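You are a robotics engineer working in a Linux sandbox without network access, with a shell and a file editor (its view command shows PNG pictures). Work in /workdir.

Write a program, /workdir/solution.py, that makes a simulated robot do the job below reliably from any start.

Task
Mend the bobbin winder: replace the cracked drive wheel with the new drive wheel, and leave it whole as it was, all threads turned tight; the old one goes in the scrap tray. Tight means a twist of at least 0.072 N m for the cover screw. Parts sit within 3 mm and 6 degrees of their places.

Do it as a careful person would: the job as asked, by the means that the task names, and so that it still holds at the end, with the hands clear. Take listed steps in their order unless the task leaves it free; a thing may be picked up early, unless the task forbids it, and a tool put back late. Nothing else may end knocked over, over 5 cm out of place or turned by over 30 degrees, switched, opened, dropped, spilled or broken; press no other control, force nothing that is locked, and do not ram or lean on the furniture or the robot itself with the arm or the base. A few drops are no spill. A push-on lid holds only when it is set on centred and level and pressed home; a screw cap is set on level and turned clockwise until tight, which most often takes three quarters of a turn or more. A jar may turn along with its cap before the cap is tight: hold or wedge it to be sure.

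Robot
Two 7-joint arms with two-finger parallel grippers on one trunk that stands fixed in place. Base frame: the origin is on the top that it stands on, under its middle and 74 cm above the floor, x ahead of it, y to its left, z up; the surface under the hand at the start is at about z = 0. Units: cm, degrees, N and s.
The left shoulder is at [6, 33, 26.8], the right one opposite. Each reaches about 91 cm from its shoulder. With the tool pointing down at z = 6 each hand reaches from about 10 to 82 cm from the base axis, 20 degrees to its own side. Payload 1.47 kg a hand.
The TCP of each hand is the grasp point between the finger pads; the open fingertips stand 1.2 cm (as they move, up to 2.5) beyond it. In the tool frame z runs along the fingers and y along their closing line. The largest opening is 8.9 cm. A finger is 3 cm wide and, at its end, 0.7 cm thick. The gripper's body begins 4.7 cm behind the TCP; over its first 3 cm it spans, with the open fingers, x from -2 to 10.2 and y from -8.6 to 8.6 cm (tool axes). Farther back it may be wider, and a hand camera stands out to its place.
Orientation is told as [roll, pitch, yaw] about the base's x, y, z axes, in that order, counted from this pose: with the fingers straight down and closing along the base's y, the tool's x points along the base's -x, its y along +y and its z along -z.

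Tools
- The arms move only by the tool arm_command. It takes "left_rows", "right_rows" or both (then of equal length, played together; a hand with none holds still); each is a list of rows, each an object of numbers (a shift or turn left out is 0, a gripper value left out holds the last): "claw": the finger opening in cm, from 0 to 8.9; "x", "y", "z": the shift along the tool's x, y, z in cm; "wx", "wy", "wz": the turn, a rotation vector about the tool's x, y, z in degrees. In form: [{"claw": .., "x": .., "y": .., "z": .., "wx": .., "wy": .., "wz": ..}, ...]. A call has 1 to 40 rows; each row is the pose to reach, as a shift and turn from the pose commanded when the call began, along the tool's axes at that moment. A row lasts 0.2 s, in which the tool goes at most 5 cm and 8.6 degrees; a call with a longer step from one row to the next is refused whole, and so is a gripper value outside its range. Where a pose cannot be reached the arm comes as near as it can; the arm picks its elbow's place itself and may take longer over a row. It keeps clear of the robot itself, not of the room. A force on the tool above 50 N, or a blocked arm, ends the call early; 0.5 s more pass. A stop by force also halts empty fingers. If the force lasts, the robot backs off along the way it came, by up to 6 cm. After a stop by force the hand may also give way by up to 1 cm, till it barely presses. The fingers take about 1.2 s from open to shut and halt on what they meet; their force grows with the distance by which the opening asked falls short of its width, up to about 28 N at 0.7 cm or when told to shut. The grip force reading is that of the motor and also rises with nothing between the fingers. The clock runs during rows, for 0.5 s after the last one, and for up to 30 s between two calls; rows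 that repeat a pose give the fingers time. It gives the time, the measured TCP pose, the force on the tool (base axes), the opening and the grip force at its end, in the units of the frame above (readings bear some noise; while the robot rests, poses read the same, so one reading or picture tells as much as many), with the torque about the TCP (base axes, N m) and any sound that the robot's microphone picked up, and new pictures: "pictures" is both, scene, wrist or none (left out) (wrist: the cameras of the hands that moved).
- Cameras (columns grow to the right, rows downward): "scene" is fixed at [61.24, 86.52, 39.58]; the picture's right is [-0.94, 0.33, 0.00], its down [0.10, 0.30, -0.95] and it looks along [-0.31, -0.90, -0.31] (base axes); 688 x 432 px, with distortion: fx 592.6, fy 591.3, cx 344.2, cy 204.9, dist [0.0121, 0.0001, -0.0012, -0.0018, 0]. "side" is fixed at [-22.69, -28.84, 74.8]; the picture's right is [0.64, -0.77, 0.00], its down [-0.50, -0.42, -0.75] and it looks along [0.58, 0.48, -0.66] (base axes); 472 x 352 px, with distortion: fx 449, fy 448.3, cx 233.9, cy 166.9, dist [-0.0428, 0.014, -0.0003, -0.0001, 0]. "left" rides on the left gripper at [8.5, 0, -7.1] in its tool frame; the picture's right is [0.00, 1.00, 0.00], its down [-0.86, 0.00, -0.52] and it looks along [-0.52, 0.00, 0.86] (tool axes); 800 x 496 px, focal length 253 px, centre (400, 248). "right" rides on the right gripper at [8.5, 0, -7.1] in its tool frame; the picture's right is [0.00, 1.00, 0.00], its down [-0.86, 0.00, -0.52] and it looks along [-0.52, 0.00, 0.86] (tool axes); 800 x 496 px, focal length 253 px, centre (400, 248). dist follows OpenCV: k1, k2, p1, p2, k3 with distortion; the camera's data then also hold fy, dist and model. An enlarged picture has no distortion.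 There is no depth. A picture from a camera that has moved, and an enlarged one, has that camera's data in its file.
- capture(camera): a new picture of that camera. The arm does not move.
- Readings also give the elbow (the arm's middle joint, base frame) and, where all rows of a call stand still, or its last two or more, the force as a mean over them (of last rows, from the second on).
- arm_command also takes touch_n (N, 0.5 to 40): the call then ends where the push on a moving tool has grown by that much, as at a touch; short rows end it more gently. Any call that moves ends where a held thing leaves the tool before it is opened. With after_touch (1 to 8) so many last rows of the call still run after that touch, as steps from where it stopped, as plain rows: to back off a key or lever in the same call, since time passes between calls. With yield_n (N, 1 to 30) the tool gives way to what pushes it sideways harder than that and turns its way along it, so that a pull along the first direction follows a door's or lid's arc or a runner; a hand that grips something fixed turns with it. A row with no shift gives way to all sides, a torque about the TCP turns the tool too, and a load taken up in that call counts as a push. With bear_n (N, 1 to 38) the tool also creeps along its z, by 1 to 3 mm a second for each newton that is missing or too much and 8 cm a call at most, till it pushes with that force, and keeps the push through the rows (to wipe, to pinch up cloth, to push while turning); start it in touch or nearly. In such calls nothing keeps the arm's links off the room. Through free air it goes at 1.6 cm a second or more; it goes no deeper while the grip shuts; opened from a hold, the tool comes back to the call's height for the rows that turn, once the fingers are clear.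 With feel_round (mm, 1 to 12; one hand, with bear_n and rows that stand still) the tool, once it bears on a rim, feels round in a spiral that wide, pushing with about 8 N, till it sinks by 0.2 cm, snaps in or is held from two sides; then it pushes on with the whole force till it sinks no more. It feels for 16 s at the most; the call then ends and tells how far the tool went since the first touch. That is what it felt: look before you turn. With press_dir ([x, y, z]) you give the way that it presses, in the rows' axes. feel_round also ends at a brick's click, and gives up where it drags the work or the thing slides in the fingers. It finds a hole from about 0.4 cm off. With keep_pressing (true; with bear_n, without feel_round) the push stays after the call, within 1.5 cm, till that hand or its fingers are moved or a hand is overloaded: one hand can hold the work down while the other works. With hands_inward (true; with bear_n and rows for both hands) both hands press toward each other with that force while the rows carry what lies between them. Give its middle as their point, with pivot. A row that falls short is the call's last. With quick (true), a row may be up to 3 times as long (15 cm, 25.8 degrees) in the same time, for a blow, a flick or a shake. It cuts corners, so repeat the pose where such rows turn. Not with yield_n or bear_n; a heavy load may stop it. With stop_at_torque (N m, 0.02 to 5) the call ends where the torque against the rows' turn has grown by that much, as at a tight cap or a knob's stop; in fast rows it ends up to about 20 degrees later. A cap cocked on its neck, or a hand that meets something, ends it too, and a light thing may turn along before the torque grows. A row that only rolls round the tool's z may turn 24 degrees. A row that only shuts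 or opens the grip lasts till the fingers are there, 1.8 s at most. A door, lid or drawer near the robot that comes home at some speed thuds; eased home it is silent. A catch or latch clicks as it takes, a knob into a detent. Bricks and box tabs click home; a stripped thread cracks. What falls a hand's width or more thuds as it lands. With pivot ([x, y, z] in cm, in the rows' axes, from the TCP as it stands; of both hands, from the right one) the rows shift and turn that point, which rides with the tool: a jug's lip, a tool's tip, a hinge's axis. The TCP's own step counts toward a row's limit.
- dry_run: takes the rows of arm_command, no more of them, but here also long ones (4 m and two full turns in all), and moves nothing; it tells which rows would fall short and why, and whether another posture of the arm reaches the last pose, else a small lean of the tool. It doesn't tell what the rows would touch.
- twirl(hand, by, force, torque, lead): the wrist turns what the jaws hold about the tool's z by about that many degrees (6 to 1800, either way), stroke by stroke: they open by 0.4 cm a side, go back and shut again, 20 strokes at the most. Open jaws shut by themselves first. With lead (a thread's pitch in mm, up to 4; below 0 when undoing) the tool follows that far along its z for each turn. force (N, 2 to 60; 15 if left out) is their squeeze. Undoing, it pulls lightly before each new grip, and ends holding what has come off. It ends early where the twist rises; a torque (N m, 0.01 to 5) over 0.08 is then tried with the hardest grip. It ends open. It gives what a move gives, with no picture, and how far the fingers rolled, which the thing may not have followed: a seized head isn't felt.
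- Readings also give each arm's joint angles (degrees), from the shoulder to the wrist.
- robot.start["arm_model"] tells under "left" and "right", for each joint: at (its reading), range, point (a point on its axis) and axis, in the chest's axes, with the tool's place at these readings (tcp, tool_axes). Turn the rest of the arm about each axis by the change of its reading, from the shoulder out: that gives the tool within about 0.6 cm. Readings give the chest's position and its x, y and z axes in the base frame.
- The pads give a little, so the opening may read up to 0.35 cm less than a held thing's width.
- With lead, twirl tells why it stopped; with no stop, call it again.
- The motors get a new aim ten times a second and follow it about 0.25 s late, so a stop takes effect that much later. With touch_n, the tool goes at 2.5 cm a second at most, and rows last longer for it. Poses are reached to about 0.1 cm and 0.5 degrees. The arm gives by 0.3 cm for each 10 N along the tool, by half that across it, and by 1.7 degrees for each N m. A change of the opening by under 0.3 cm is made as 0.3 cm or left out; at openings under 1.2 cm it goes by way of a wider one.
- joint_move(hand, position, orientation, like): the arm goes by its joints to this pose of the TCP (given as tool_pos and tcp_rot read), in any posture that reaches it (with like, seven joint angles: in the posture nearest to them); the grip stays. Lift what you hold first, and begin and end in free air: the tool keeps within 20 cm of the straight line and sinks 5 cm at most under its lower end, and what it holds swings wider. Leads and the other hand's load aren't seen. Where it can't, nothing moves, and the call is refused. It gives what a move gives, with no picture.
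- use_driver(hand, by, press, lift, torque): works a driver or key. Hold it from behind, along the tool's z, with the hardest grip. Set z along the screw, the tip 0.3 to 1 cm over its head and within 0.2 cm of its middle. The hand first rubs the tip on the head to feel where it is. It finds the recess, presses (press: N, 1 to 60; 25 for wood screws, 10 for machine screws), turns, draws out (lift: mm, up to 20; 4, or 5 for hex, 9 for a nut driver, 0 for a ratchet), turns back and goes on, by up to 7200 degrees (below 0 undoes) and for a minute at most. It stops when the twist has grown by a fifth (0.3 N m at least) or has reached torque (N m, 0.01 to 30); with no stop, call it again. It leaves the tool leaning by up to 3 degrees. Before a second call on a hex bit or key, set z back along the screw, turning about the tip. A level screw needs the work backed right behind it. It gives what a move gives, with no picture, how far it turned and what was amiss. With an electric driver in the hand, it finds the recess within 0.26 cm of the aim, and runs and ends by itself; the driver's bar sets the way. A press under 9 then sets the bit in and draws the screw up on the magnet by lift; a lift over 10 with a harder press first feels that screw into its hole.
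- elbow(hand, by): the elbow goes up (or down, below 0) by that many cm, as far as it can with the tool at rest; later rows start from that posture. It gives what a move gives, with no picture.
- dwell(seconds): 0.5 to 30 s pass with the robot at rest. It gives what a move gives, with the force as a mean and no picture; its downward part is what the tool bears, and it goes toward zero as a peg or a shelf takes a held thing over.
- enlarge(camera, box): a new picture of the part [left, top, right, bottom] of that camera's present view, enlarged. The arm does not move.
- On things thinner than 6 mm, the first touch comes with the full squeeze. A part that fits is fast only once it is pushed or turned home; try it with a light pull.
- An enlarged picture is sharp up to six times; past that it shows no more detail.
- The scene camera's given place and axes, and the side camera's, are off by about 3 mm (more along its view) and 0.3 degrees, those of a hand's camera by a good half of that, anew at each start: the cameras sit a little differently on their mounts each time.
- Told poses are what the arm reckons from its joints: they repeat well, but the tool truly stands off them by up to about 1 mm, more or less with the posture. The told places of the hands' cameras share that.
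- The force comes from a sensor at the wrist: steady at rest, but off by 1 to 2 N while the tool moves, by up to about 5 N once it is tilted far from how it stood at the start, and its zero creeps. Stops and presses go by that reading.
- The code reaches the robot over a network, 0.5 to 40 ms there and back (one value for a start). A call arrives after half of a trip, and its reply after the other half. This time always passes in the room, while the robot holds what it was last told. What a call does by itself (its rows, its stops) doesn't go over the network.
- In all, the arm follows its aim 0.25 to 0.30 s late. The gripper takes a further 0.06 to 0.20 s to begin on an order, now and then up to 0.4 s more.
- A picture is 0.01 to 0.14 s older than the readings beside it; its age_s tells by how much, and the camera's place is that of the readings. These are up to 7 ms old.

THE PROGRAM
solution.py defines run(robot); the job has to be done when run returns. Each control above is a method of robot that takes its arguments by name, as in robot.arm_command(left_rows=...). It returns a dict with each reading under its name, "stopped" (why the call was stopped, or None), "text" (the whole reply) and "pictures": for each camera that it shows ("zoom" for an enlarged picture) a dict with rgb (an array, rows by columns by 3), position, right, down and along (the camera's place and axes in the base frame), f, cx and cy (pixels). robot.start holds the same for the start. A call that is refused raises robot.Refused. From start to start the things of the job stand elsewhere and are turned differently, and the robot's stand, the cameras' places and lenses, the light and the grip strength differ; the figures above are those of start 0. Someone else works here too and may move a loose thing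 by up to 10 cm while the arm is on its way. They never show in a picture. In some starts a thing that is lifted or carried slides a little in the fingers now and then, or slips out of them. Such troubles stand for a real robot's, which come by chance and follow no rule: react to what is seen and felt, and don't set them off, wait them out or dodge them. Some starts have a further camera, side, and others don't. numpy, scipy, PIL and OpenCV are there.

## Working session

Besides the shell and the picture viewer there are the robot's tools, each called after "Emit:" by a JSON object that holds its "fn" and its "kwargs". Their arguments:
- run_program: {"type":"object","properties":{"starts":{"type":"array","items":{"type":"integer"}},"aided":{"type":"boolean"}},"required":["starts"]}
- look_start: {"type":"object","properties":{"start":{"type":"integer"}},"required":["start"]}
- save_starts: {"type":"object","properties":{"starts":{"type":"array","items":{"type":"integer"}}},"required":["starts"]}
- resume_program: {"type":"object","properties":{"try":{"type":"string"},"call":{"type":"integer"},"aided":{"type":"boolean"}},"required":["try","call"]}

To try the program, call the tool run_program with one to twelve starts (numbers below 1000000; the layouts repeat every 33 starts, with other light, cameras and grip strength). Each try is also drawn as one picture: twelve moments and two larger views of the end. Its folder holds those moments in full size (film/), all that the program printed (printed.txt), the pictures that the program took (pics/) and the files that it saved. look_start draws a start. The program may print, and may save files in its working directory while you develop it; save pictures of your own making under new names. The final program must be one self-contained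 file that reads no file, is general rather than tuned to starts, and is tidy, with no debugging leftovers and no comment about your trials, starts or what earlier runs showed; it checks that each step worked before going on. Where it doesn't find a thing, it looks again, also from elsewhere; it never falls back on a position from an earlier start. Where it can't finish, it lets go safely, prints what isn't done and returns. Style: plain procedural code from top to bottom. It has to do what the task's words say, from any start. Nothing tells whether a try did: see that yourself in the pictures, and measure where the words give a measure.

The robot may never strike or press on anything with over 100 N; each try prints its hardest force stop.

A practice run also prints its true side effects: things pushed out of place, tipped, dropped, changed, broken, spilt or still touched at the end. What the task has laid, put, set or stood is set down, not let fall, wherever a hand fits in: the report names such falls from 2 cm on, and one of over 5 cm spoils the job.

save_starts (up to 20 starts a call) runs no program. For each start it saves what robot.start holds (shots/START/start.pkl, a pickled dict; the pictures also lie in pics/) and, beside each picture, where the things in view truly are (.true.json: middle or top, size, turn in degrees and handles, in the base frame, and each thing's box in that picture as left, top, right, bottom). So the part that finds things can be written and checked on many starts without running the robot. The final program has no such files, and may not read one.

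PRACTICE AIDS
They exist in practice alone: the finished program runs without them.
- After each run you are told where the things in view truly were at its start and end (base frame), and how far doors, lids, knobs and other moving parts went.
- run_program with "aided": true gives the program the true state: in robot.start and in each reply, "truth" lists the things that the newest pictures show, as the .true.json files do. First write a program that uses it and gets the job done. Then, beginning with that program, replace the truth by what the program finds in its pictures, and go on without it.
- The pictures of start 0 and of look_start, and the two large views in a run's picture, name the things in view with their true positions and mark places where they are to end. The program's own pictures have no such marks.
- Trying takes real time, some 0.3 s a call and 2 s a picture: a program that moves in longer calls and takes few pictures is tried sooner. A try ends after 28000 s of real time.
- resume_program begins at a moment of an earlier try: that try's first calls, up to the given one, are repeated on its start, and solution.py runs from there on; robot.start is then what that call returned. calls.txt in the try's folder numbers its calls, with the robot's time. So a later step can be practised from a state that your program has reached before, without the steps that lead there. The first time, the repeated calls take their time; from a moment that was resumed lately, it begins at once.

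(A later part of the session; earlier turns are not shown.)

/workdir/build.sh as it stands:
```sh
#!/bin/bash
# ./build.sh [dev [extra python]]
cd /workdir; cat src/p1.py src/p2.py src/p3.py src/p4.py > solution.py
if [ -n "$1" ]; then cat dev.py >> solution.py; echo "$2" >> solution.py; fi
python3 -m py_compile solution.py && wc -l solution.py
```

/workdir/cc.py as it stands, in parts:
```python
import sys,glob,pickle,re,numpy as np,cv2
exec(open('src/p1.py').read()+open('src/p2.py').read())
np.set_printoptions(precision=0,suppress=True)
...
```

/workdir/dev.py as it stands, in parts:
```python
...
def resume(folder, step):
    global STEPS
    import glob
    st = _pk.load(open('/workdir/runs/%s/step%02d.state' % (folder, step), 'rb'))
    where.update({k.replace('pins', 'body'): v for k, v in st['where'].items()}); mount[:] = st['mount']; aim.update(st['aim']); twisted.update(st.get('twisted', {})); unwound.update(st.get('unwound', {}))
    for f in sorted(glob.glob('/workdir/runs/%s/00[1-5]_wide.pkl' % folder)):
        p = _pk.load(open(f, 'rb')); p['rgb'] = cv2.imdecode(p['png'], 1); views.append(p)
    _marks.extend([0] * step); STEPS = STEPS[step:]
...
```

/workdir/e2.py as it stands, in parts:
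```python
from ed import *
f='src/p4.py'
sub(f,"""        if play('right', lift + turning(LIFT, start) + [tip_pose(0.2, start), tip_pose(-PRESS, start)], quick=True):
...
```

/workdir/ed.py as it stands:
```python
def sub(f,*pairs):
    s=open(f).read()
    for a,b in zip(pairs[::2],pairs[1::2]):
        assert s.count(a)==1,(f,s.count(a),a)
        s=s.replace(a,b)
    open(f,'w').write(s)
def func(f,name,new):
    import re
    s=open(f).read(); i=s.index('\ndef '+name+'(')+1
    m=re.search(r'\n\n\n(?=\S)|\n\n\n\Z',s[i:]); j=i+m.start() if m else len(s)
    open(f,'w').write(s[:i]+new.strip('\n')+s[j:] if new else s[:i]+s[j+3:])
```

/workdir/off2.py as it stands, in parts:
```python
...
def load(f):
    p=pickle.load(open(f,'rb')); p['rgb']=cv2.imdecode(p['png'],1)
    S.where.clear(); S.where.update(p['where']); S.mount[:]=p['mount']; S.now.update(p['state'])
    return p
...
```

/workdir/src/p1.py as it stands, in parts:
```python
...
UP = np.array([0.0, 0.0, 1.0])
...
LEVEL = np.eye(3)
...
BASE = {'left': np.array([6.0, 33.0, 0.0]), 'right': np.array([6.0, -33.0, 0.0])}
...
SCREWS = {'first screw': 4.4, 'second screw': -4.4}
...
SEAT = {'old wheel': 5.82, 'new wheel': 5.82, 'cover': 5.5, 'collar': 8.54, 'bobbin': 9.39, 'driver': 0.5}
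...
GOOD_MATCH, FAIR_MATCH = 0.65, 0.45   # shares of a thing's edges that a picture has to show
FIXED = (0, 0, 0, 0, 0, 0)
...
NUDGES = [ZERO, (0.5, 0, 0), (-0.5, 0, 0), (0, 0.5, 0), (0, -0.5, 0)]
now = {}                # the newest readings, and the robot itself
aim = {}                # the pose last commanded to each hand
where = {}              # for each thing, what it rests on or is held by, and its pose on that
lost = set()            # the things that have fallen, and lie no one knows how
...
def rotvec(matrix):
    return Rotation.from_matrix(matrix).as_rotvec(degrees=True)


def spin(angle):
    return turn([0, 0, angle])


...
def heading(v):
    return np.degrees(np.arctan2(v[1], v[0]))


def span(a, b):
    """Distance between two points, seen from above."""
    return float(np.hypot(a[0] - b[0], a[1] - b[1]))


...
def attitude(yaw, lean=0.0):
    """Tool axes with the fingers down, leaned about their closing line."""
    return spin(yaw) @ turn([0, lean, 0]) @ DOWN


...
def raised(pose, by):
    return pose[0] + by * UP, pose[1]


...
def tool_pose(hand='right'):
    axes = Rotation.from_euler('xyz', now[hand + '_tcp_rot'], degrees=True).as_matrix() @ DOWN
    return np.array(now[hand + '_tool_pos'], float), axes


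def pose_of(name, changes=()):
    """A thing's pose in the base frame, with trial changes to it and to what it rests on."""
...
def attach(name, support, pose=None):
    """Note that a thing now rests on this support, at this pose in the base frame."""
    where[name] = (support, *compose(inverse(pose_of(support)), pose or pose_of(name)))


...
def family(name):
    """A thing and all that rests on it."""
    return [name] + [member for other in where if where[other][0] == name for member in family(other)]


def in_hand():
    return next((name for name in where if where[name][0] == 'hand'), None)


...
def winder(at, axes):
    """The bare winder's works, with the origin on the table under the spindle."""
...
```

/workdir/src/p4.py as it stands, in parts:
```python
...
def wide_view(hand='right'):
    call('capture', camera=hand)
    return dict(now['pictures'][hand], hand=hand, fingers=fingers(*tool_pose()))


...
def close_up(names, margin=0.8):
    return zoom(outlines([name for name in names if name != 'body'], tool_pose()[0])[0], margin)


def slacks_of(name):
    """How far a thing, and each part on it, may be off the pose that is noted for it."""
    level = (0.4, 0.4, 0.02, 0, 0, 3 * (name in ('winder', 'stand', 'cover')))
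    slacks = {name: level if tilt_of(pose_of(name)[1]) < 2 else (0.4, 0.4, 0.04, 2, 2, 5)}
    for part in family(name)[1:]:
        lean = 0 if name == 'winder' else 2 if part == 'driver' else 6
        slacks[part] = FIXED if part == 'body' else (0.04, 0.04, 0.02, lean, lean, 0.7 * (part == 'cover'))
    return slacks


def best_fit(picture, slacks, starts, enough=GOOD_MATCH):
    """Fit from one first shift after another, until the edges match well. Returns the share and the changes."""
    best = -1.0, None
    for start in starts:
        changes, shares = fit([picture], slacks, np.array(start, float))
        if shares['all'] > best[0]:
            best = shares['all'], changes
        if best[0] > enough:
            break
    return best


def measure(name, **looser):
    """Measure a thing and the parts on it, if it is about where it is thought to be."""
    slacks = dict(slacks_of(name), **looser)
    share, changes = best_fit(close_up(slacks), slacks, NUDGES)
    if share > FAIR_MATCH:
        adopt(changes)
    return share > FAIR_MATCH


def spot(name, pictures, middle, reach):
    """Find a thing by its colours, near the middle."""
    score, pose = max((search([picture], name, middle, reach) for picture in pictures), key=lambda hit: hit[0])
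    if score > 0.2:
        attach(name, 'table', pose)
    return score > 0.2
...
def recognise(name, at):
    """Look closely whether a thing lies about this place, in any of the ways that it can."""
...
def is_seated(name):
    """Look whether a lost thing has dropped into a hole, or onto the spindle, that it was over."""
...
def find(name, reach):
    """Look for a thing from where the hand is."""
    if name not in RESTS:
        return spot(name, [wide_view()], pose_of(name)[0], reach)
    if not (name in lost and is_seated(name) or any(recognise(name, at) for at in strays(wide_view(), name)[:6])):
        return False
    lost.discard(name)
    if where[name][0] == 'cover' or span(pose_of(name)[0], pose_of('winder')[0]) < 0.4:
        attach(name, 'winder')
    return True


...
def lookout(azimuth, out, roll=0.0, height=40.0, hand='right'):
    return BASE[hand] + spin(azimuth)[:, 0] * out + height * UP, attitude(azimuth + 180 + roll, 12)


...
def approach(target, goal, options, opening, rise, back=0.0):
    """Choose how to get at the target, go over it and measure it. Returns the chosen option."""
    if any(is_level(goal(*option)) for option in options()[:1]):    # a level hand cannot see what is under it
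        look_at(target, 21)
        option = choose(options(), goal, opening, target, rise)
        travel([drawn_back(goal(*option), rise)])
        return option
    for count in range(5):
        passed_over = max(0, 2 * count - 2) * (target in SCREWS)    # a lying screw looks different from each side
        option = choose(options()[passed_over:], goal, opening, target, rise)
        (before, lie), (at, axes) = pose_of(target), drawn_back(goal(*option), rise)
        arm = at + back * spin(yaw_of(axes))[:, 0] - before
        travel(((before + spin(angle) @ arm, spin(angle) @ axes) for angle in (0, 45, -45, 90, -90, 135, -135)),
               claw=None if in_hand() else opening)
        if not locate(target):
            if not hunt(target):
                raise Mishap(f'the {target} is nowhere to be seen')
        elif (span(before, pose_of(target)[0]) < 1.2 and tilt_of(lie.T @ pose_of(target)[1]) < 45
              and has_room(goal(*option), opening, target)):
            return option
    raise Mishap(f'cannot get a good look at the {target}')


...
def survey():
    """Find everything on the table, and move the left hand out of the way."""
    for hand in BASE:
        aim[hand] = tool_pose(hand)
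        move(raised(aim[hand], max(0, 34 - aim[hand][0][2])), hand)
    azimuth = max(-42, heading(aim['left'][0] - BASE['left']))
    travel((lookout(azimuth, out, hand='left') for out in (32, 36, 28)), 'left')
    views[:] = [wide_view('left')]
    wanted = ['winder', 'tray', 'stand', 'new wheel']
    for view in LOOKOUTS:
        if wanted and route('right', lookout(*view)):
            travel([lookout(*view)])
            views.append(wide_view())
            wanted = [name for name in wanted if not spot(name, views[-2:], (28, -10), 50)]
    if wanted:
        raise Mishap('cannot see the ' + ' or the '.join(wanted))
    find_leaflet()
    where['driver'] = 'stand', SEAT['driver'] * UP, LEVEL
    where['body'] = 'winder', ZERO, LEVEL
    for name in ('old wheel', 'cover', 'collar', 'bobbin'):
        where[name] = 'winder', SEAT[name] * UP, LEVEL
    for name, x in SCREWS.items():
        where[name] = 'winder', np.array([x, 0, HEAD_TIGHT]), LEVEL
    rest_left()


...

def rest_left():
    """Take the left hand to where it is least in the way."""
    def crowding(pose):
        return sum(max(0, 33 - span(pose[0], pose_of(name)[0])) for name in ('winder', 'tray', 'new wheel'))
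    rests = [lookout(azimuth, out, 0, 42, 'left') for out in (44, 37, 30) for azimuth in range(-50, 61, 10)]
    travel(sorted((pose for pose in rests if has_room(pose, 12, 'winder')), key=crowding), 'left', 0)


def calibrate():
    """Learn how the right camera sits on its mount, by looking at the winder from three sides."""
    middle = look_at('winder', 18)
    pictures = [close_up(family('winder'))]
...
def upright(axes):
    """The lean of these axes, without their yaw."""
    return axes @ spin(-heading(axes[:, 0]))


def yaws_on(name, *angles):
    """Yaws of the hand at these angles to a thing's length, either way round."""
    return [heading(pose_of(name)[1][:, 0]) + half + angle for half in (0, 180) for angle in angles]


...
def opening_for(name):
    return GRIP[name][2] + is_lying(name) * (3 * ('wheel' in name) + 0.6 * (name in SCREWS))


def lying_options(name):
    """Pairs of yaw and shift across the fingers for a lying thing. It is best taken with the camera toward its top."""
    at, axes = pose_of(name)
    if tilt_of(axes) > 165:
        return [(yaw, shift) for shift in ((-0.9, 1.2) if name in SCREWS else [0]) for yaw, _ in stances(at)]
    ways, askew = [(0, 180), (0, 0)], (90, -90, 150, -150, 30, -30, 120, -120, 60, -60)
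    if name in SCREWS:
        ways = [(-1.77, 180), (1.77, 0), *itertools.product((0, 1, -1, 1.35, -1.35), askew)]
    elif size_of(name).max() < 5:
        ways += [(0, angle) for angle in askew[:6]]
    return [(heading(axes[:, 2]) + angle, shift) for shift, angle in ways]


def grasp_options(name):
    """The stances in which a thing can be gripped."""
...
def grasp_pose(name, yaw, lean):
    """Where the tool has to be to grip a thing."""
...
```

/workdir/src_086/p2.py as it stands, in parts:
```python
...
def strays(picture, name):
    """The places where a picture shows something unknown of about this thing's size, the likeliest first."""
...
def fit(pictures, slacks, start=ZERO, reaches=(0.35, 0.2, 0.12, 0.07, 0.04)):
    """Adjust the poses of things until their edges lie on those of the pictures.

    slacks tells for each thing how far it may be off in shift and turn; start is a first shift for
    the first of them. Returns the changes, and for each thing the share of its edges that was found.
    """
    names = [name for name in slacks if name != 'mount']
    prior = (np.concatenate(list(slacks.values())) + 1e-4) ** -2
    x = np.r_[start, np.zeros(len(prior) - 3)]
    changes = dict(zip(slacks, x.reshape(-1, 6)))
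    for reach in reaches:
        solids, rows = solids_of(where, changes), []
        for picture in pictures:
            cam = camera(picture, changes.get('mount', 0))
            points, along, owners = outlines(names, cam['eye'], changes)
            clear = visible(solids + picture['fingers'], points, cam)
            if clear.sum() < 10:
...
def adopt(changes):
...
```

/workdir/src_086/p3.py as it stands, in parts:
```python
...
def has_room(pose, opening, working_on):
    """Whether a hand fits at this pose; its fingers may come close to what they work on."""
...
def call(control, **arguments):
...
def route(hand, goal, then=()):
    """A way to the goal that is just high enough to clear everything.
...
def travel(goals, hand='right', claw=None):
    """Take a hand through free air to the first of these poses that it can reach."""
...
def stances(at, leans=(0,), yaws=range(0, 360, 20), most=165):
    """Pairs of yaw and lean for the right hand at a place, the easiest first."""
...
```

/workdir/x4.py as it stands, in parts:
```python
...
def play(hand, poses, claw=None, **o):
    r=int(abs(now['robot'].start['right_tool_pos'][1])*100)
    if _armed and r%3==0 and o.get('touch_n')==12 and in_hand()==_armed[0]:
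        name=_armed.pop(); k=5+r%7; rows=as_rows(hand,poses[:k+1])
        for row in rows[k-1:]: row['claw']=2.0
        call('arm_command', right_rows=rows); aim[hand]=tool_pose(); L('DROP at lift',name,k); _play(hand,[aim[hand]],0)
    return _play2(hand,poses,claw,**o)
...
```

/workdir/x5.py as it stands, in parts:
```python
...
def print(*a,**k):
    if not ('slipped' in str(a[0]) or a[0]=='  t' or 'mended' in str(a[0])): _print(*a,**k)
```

View /workdir/runs/088_start143/film.png

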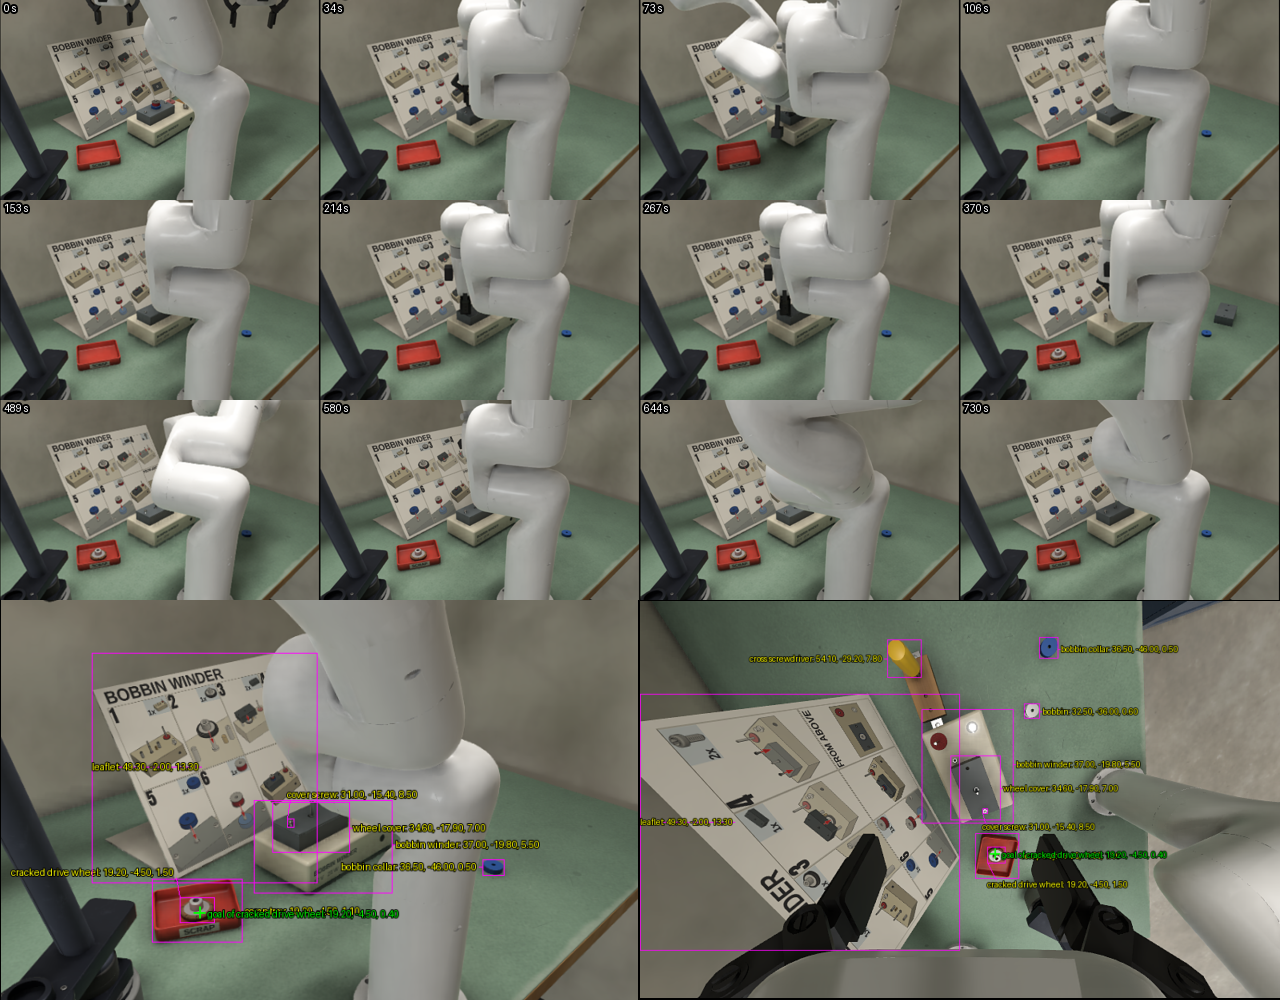

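```bash
cd /workdir && awk '$1>=584' runs/088_start143/log.txt | grep -E "RECOG|STRAYS" | sed -E 's/ cpu.*//' | grep -E "STRAYS|\[ ?(40|41)\.[0-9]+ +-(19|20|21)" | cut -c1-150 | head -30; tail -n 12 runs/088_start143/log.txt | grep -v "  fit" | cut -c1-150
```

```text
 584.9 #520   STRAYS 075_wide first screw 19 [ 36.74 -22.11   8.37] [ 38.38 -20.12   8.37] [ 29.67 -16.66   8.37] [ 35.21 -17.61   8.37]
 592.1 #531   STRAYS 082_wide first screw 8 [ 36.82 -22.12   8.37] [42.85 -9.37  0.  ] [ 38.33 -20.37   8.37] [ 46.17 -11.51   0.  ]
 598.9 #542   STRAYS 089_wide first screw 17 [ 44.11 -28.33   0.  ] [ 35.23 -18.45   8.37] [ 39.36 -18.2    8.37] [ 35.33 -15.54   8.37]
 605.9 #553   STRAYS 094_wide first screw 12 [ 29.64 -16.95   8.37] [ 37.51 -21.35   8.37] [43.48 -9.75  0.  ] [ 62.83 -41.5    0.  ]
 612.8 #564   STRAYS 099_wide first screw 12 [ 50.63 -14.43   0.  ] [42.23 -8.97  0.  ] [ 48.77 -21.95   0.  ] [ 46.05 -11.43   0.  ]
 612.8 #570   RECOG 105 first screw [ 40.62 -19.82   5.48] False []
 621.4 #575   STRAYS 107_wide first screw 43 [ 52.98 -21.69   0.  ] [ 44.67 -10.56   0.  ] [ 52.33 -15.53   0.  ] [ 41.32 -15.77   5.48]
 630.6 #586   STRAYS 114_wide first screw 20 [ 46.07 -28.12   0.  ] [38.93 -6.96  0.  ] [ 48.37 -30.04   0.  ] [ 50.64 -31.93   0.  ]
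 638.5 #597   STRAYS 119_wide first screw 21 [ 39.78 -18.76   8.37] [ 54.07 -24.5    0.  ] [ 46.01 -26.16   0.  ] [ 28.05 -21.     0.  ]
 647.1 #610   STRAYS 123_wide first screw 23 [ 39.68 -18.69   8.37] [ 43.88 -28.93   0.  ] [ 53.83 -24.35   0.  ] [ 38.16 -20.44   8.37]
 654.1 #621   STRAYS 128_wide first screw 8 [ 45.45 -27.03   0.  ] [ 36.89 -22.3    8.37] [42.88 -9.38  0.  ] [ 38.29 -20.29   8.37]
 661.0 #632   STRAYS 136_wide first screw 15 [ 44.76 -27.33   0.  ] [ 39.46 -18.32   8.37] [ 35.24 -18.49   8.37] [ 40.49 -20.17   5.48]
 661.0 #636   RECOG 138 first screw [ 40.49 -20.17   5.48] False []
 668.6 #643   STRAYS 141_wide first screw 11 [ 29.59 -16.89   8.37] [43.55 -9.81  0.  ] [ 37.55 -21.44   8.37] [41.37 -8.39  0.  ]
 675.7 #654   STRAYS 147_wide first screw 17 [ 38.32 -20.34   8.37] [ 44.89 -27.28   0.  ] [ 50.85 -21.95   0.  ] [ 51.79 -22.72   0.  ]
 683.0 #665   STRAYS 153_wide first screw 48 [ 53.1  -21.78   0.  ] [ 51.16 -20.23   0.  ] [ 29.83 -17.2    8.37] [ 48.61 -21.68   0.  ]
 691.8 #676   STRAYS 158_wide first screw 17 [ 45.87 -27.93   0.  ] [ 48.3  -30.01   0.  ] [39.18 -7.06  0.  ] [ 32.08 -13.32   8.37]
 698.5 #687   STRAYS 163_wide first screw 17 [ 39.77 -18.72   8.37] [ 44.57 -28.01   0.  ] [ 38.13 -20.42   8.37] [ 39.25 -29.02   0.  ]
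 706.9 #700   STRAYS 169_wide first screw 20 [ 43.99 -28.76   0.  ] [ 39.76 -18.73   8.37] [ 45.86 -26.27   0.  ] [ 38.2  -20.36   8.37]
 713.6 #711   STRAYS 175_wide first screw 9 [ 36.83 -22.17   8.37] [42.52 -9.15  0.  ] [ 38.32 -20.21   8.37] [ 45.94 -26.55   0.  ]
 720.6 #722   STRAYS 182_wide first screw 19 [ 35.23 -18.3    8.37] [ 38.22 -20.3    8.37] [ 45.93 -26.06   0.  ] [ 40.19 -20.58   5.48]
 720.6 #726   RECOG 186 first screw [ 40.19 -20.58   5.48] True [ 40.77 -20.01   6.28] 180 []
 720.6 #722   STRAYS 182_wide first screw 19 [ 35.23 -18.3    8.37] [ 38.22 -20.3    8.37] [ 45.93 -26.06   0.  ] [ 40.19 -20.58   5.48] cpu 1.2
 720.6 #723   RECOG 183 first screw [ 35.23 -18.3    8.37] False [] cpu 0.6
 720.6 #724   RECOG 184 first screw [ 38.22 -20.3    8.37] False [] cpu 0.7
 720.6 #725   RECOG 185 first screw [ 45.93 -26.06   0.  ] False [] cpu 0.6
 720.6 #726   RECOG 186 first screw [ 40.19 -20.58   5.48] True [ 40.77 -20.01   6.28] 180 [] cpu 0.8
 720.6 #726  > drag first screw 
 725.9 #727     r 1  [39.2, -19.47, 27.99] [0.0, 11.9, 122.1] F [0.7, -0.6, -0.2] T 0.01 w 8.81 el 52 J7 66   
 729.6 #728     r 2 {'touch_n': 10} [39.14, -19.47, 35.99] [-0.1, 11.9, 122.1] F [0.5, -0.7, -0.2] T 0.01 w 8.81 el 53 J7 66   
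 729.6 #728 END [0, 13, 22, 45, 92, 199, 307, 329, 351, 376, 404, 424]
```

```bash
cd /workdir && grep -n -E "^ *(22[4-9]|230)[ :.]" runs/088_start185/calls.txt | cut -c1-140; grep -E "^ *(51[4-9])[ :.]" runs/088_start143/calls.txt | cut -c1-140; cat > x9.py <<'EOF'
resume('088_start185', 6)
import re
def probe():
    out = []
    for p in (grasp_pose('cover', -85, 0), (np.array([13., 14.2, 11]), attitude(-85)), (np.array([13., 14.2, 18]), attitude(-85)), (np.array([13., 14.2, 11]), attitude(-130))):
        ok = route('right', raised(p, 8), [p])
        m = re.findall(r'short by ([0-9.]+)', now['robot'].last)
        out.append('ok' if ok else max(map(float, m or [0])))
    return out
def exp():
    for az in (30, 0):
        pose = lookout(az, 44, 0, 42, 'left')
        travel([pose], 'left')
        for j1 in (-110, -80, -55, -35, -15, 0, 20, 45):
            j = list(now['left_joint angles']); like = [j1, -16, -az - j1, 105, 0, 78, 0]
            t0 = now['time_s']
            try: call('joint_move', hand='left', position=now['left_tool_pos'], orientation=now['left_tcp_rot'], like=like)
            except Mishap as m: print(str(m)[:100]); continue
            print(az, j1, [round(a) for a in now['left_joint angles']], np.round(now['left_elbow']), round(now['time_s'] - t0, 1), probe())
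STEPS = [('x', None, exp)]
EOF
./build.sh dev "$(cat x9.py)"
```

```text
224:224 318.5 s enlarge
225:225 319.7 s arm_command
226:226 320.7 s arm_command
227:227 320.7 s enlarge
228:228 321.0 s dry_run
229:229 321.0 s capture
230:230 321.0 s capture
514 580.1 s capture
515 580.1 s capture
516 581.5 s arm_command
517 584.0 s arm_command
518 584.9 s elbow
519 584.9 s enlarge
2084 solution.py
```

Emit:
{"fn": "resume_program", "kwargs": {"try": "088_start185", "call": 227}}

```text
start 185: the program ran to its end; ended at 364 s after 85 calls; force stops 0; side effects: none; picture: runs/089_start185/film.png
truly, at the start (base frame, cm): bobbin winder middle [14.0, 6.9, 5.5], turned -82.0 degrees; new drive wheel middle [18.9, -16.9, 1.1], turned 166.0 degrees; wheel cover middle [13.6, 9.9, 6.9], turned -82.0 degrees; bobbin middle [13.6, 9.9, 10.0], turned -82.0 degrees; cover screw middle [13.0, 14.2, 8.0], turned -82.0 degrees; bobbin collar middle [13.6, 9.9, 9.0], turned -82.0 degrees; scrap top [29.3, 24.6, 0.4], turned -82.0 degrees; leaflet middle [55.3, -1.8, 13.3], turned -74.0 degrees; cross screwdriver middle [38.2, -24.0, 7.8], turned -85.0 degrees; scrap tray middle [29.3, 24.6, 1.1], turned -82.0 degrees
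truly, at the end (base frame, cm): bobbin winder middle [14.0, 6.9, 5.5], turned -82.0 degrees; new drive wheel middle [18.9, -16.9, 1.1], turned 166.0 degrees; wheel cover middle [13.5, 9.9, 7.0], turned -85.0 degrees; bobbin middle [28.5, 9.9, 0.6], turned -103.0 degrees; cover screw middle [37.8, -20.6, 4.1], turned 69.0 degrees; cover screw middle [37.6, -18.1, 4.1], turned -10.0 degrees; bobbin collar middle [30.5, -1.1, 0.5], turned 98.0 degrees; scrap top [29.3, 24.6, 0.4], turned -82.0 degrees; cross screwdriver middle [38.2, -24.0, 7.8], turned -85.0 degrees; leaflet middle [55.3, -1.8, 13.3], turned -74.0 degrees
30 -110 [-104, -32, 52, 103, 30, 86, -24] [13. 22. 53.] 2.3 [1.2, 3.1, 0.8, 3.1]
30 -80 [-74, -20, 35, 105, 14, 80, -11] [ 7. 26. 56.] 2.2 ['ok', 3.4, 0.7, 'ok']
30 -55 [-53, -17, 18, 105, 6, 78, -5] [ 5. 29. 56.] 2.1 ['ok', 1.3, 1.1, 'ok']
30 -35 [-34, -16, 3, 105, 1, 78, -1] [ 4. 31. 56.] 2.0 [1.0, 3.9, 3.4, 'ok']
30 -15 [-18, -16, -10, 105, -3, 78, 2] [ 3. 33. 56.] 2.0 [3.3, 1.9, 1.1, 'ok']
30 0 [-2, -17, -23, 105, -8, 78, 6] [ 2. 35. 56.] 2.0 ['ok', 1.1, 3.5, 'ok']
30 20 [15, -20, -36, 105, -14, 80, 11] [ 1. 38. 56.] 1.9 ['ok', 'ok', 'ok', 'ok']
30 45 [32, -26, -46, 104, -22, 82, 18] [-0. 41. 55.] 2.0 ['ok', 'ok', 'ok', 'ok']
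0 -110 [-116, 27, 133, 104, -23, 83, 19] [ 5. 44. 55.] 4.2 ['ok', 'ok', 'ok', 'ok']
0 -80 [-73, -31, 51, 104, 29, 86, -23] [ 6. 20. 53.] 4.7 ['ok', 1.1, 1.0, 'ok']
0 -55 [-50, -22, 38, 105, 16, 81, -13] [ 4. 26. 56.] 2.0 ['ok', 1.2, 0.8, 'ok']
0 -35 [-32, -18, 26, 105, 9, 79, -8] [ 3. 29. 56.] 2.0 [1.0, 3.8, 3.2, 'ok']
0 -15 [-16, -16, 13, 105, 4, 79, -4] [ 3. 31. 56.] 1.9 [3.4, 1.9, 1.1, 'ok']
0 0 [0, -16, 0, 105, 0, 78, 0] [ 3. 33. 56.] 1.9 ['ok', 1.1, 2.7, 'ok']
0 20 [19, -17, -15, 105, -5, 79, 4] [ 3. 35. 56.] 1.9 ['ok', 'ok', 'ok', 'ok']
0 45 [40, -20, -32, 105, -12, 80, 10] [ 4. 39. 56.] 2.1 ['ok', 'ok', 'ok', 'ok']
The bobbin winder is mended.
t 363.8 cpu 13
```

```bash
cd /workdir && cat > e1.py <<'EOF'
from ed import *
func('src/p4.py', 'rest_left', '''
def rest_left():
    """Take the left hand to where it is least in the way, and turn its shoulder's bulge away from the winder."""
    def crowding(pose):
        return sum(max(0, 33 - span(pose[0], pose_of(name)[0])) for name in ('winder', 'tray', 'new wheel'))
    rests = [lookout(azimuth, out, 0, 42, 'left') for out in (44, 37, 30) for azimuth in range(-50, 61, 10)]
    at, _ = travel(sorted((pose for pose in rests if has_room(pose, 12, 'winder')), key=crowding), 'left', 0)
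    if span(pose_of('winder')[0], BASE['left']) < 31:
        posture = [25, -16, -25 - heading(at - BASE['left']), 105, 0, 78, 0]
        call('joint_move', hand='left', position=now['left_tool_pos'], orientation=now['left_tcp_rot'], like=posture)
''')
func('src/p4.py', 'measure', '''
def measure(name, **looser):
    """Measure a thing and the parts on it, if it is about where it is thought to be."""
    slacks = dict(slacks_of(name), **looser)
    picture = close_up(slacks)
    share, changes = best_fit(picture, slacks, NUDGES)
    if share <= FAIR_MATCH:
        return False
    adopt(changes)
    if name == where['driver'][0]:      # the screwdriver may lean any way in its hole
        share, changes = best_fit(picture, {'driver': slacks['driver']}, [(0, 0, 0, 5 * x, 5 * y) for x, y, _ in NUDGES])
        adopt(changes if share > GOOD_MATCH else {})
    return True
''')
sub('src/p2.py', "    x = np.r_[start, np.zeros(len(prior) - 3)]", "    x = np.r_[start, np.zeros(len(prior) - len(start))]",
 """start is a first shift for
    the first""", """start is a first change for
    the first""")
sub('src/p4.py', "Fit from one first shift after another", "Fit from one first change after another",
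"""        travel(((before + spin(angle) @ arm, spin(angle) @ axes) for angle in (0, 45, -45, 90, -90, 135, -135)),
               claw=None if in_hand() else opening)
""", """        spots = [(before + spin(angle) @ arm, spin(angle) @ axes) for angle in (0, 45, -45, 90, -90, 135, -135)]
        travel(sorted(spots, key=lambda pose: back > 5 and span(pose[0], BASE['right']) < 18),
               claw=None if in_hand() else opening)
""",
"""        return [(yaw, shift) for shift in ((-0.9, 1.2) if name in SCREWS else [0]) for yaw, _ in stances(at)]
""", """        shifts = (-0.9, 1.2) if name in SCREWS else [0]
        return [(yaw, shift) for shift in shifts for yaw, _ in stances(at, (0,), yaws_on('winder', *range(0, 180, 15)))]
""",
"""    if not (name in lost and is_seated(name) or any(recognise(name, at) for at in strays(wide_view(), name)[:6])):
        return False
""", """    most = 6 + 3 * now['mishaps']
    if not (name in lost and is_seated(name) or any(recognise(name, at) for at in strays(wide_view(), name)[:most])):
        return False
""")
EOF
python3 e1.py; awk 'length>120 {print FILENAME": "FNR}' src/*.py; cat > t11.py <<'EOF'
from off2 import *
for f in ('052_stand','054_stand'):
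    p=load(f'runs/088_start169/{f}.pkl'); S.close_up=lambda *a:p
    b=S.rotvec(S.pose_of('driver')[1]@S.spin(-S.heading(S.pose_of('driver')[1][:,0])))
    print(S.measure('stand'), b, S.rotvec(S.upright(S.pose_of('driver')[1])), S.fit([p],{'driver':S.FIXED})[1])
p=load(glob.glob('runs/088_start143/186_*.pkl')[0]); S.zoom=lambda *a:p; S.lost.add('first screw')
print(S.recognise('first screw',np.array([40.19,-20.58,5.48])), S.pose_of('first screw')[0]); S.lost.clear()
S.aim['right']=S.tool_pose(); S.now['mishaps']=0
for truth in (0,1):
  if truth: S.attach('first screw','table',(np.array([40.8,-20.3,5.48]),S.DOWN))
  print([(round(y),s) for y,s in S.grasp_options('first screw') if S.has_room(S.grasp_pose('first screw',y,s),S.opening_for('first screw'),'first screw')])
EOF
python3 t11.py
```

```text
src/p4.py: 56
True [ 2.28 -4.35  0.07] [ 1.07 -4.65  0.09] {'driver': np.float64(0.13513513513513514), 'all': np.float64(0.13513513513513514), 'count': np.int64(15)}
True [ 1.07 -4.65  0.09] [ 1.31 -1.27  0.  ] {'driver': np.float64(0.9711538461538461), 'all': np.float64(0.9711538461538461), 'count': np.int64(101)}
True [ 40.77 -20.01   5.48]
[]
[]
```

```bash
cd /workdir && cat > e1.py <<'EOF'
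from ed import *
func('src/p4.py', 'measure', '''
def measure(name, **looser):
    """Measure a thing and the parts on it, if it is about where it is thought to be."""
    picture, slacks = close_up(family(name)), dict(slacks_of(name), **looser)
    share, changes = best_fit(picture, slacks, NUDGES)
    if share <= FAIR_MATCH:
        return False
    adopt(changes)
    if name == where['driver'][0]:      # the screwdriver may lean any way in its hole
        where['driver'] = name, SEAT['driver'] * UP, LEVEL
        leans = [(0, 0, 0, x, y) for x in (0, 2, -2) for y in (0, 2, -2)]
        share, changes = best_fit(picture, {'driver': (0.04, 0.04, 0.02, 3, 3, 0)}, leans)
        adopt(changes if share > GOOD_MATCH else {})
    return True
''')
sub('src/p4.py', """    for part in family(name)[1:]:
        lean = 0 if name == 'winder' else 2 if part == 'driver' else 6
        slacks[part] = FIXED if part == 'body' else (0.04, 0.04, 0.02, lean, lean, 0.7 * (part == 'cover'))
""", """    lean = 0 if name == 'winder' else 6
    for part in family(name)[1:]:
        if part != 'driver':
            slacks[part] = FIXED if part == 'body' else (0.04, 0.04, 0.02, lean, lean, 0.7 * (part == 'cover'))
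""")
EOF
python3 e1.py; awk 'length>120 {print FILENAME": "FNR}' src/*.py; cat > t11.py <<'EOF'
from off2 import *
import multiprocessing as mp, time
def one(f):
    cv2.setNumThreads(1)
    p=load(f); S.close_up=lambda *a:p; sh=[]; bf=S.best_fit
    def spy(*a,**k):
        r=bf(*a,**k); sh.append(round(float(r[0]),2)); return r
    S.best_fit=spy; ok=S.measure('stand'); S.best_fit=bf
    at=S.pose_of('stand')[0]; lean=S.rotvec(S.upright(S.pose_of('driver')[1]))[:2]
    load(f); sl,c=pickle.load(open(f[:-4]+'.fit0','rb')); old=S.pose_of('stand',c)[0]
    return f[14:21],sh,round(S.span(at,old),2),np.round(lean,1).tolist() if len(sh)>1 else '', round(p['state']['right_tool_pos'][2])
R=mp.Pool(2).map(one,sorted(glob.glob('runs/088_start*/*_stand.pkl')))
print(len(R),'stand shares',sorted(r[1][0] for r in R)[:8],'moved',sorted(r[2] for r in R)[-8:])
print([ (r[0],r[1][1],r[3]) for r in R if len(r[1])>1 and r[4]>18])
print([ (r[1][1],r[3]) for r in R if len(r[1])>1 and r[4]<=18 and np.abs(r[3]).max()>.8])
EOF
python3 t11.py
```

```text
73 stand shares [0.7, 0.75, 0.78, 0.79, 0.8, 0.8, 0.81, 0.82] moved [0.01, 0.01, 0.01, 0.01, 0.01, 0.01, 0.01, 0.22]
[('139/051', 0.88, [-0.8, 0.9]), ('140/055', 0.96, [-0.8, 0.8]), ('143/068', 0.94, [-0.9, 0.6]), ('143/069', 0.91, [-0.8, 0.5]), ('144/054', 0.91, [-0.9, 0.8]), ('146/071', 0.95, [-0.6, 1.0]), ('149/051', 1.0, [-0.8, 0.9]), ('150/053', 0.98, [-0.2, 1.2]), ('154/053', 0.97, [-0.3, 1.2]), ('169/052', 0.98, [-0.8, 0.9]), ('169/054', 0.99, [1.3, -1.3]), ('175/051', 0.95, [-0.9, 0.8]), ('180/060', 0.83, [-0.9, 0.8])]
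[(0.88, [-0.6, 1.0]), (0.94, [-1.8, 0.6]), (0.7, [-1.0, 0.8]), (0.76, [-0.5, 0.9]), (0.93, [-1.2, 0.5]), (0.8, [-0.7, 1.1]), (0.82, [-0.1, 2.6]), (1.0, [-1.8, 0.3]), (0.67, [-1.1, 0.5]), (1.0, [-0.9, 0.1]), (0.93, [-0.7, 0.9]), (0.74, [-1.1, 0.7]), (0.97, [-0.5, 1.0]), (0.88, [-0.5, 0.9]), (0.67, [-1.0, 0.6]), (0.67, [-0.2, 1.3]), (0.76, [-0.0, 1.1]), (0.89, [-0.1, 1.2]), (0.95, [-0.3, 1.1]), (0.95, [0.5, 0.9]), (0.85, [0.1, 1.1]), (0.68, [-0.4, 1.3]), (0.66, [-0.8, 0.9]), (0.97, [-0.8, 0.9]), (0.98, [-1.2, 0.8]), (0.9, [-0.7, 1.0]), (0.9, [-0.4, 1.0]), (0.7, [-1.1, 0.5]), (0.98, [-1.1, 0.6]), (0.83, [-0.6, 0.9]), (0.76, [-1.2, 0.5]), (0.93, [-0.4, 1.3])]
```

```bash
cd /workdir && ./build.sh dev ""
```

```text
2078 solution.py
```

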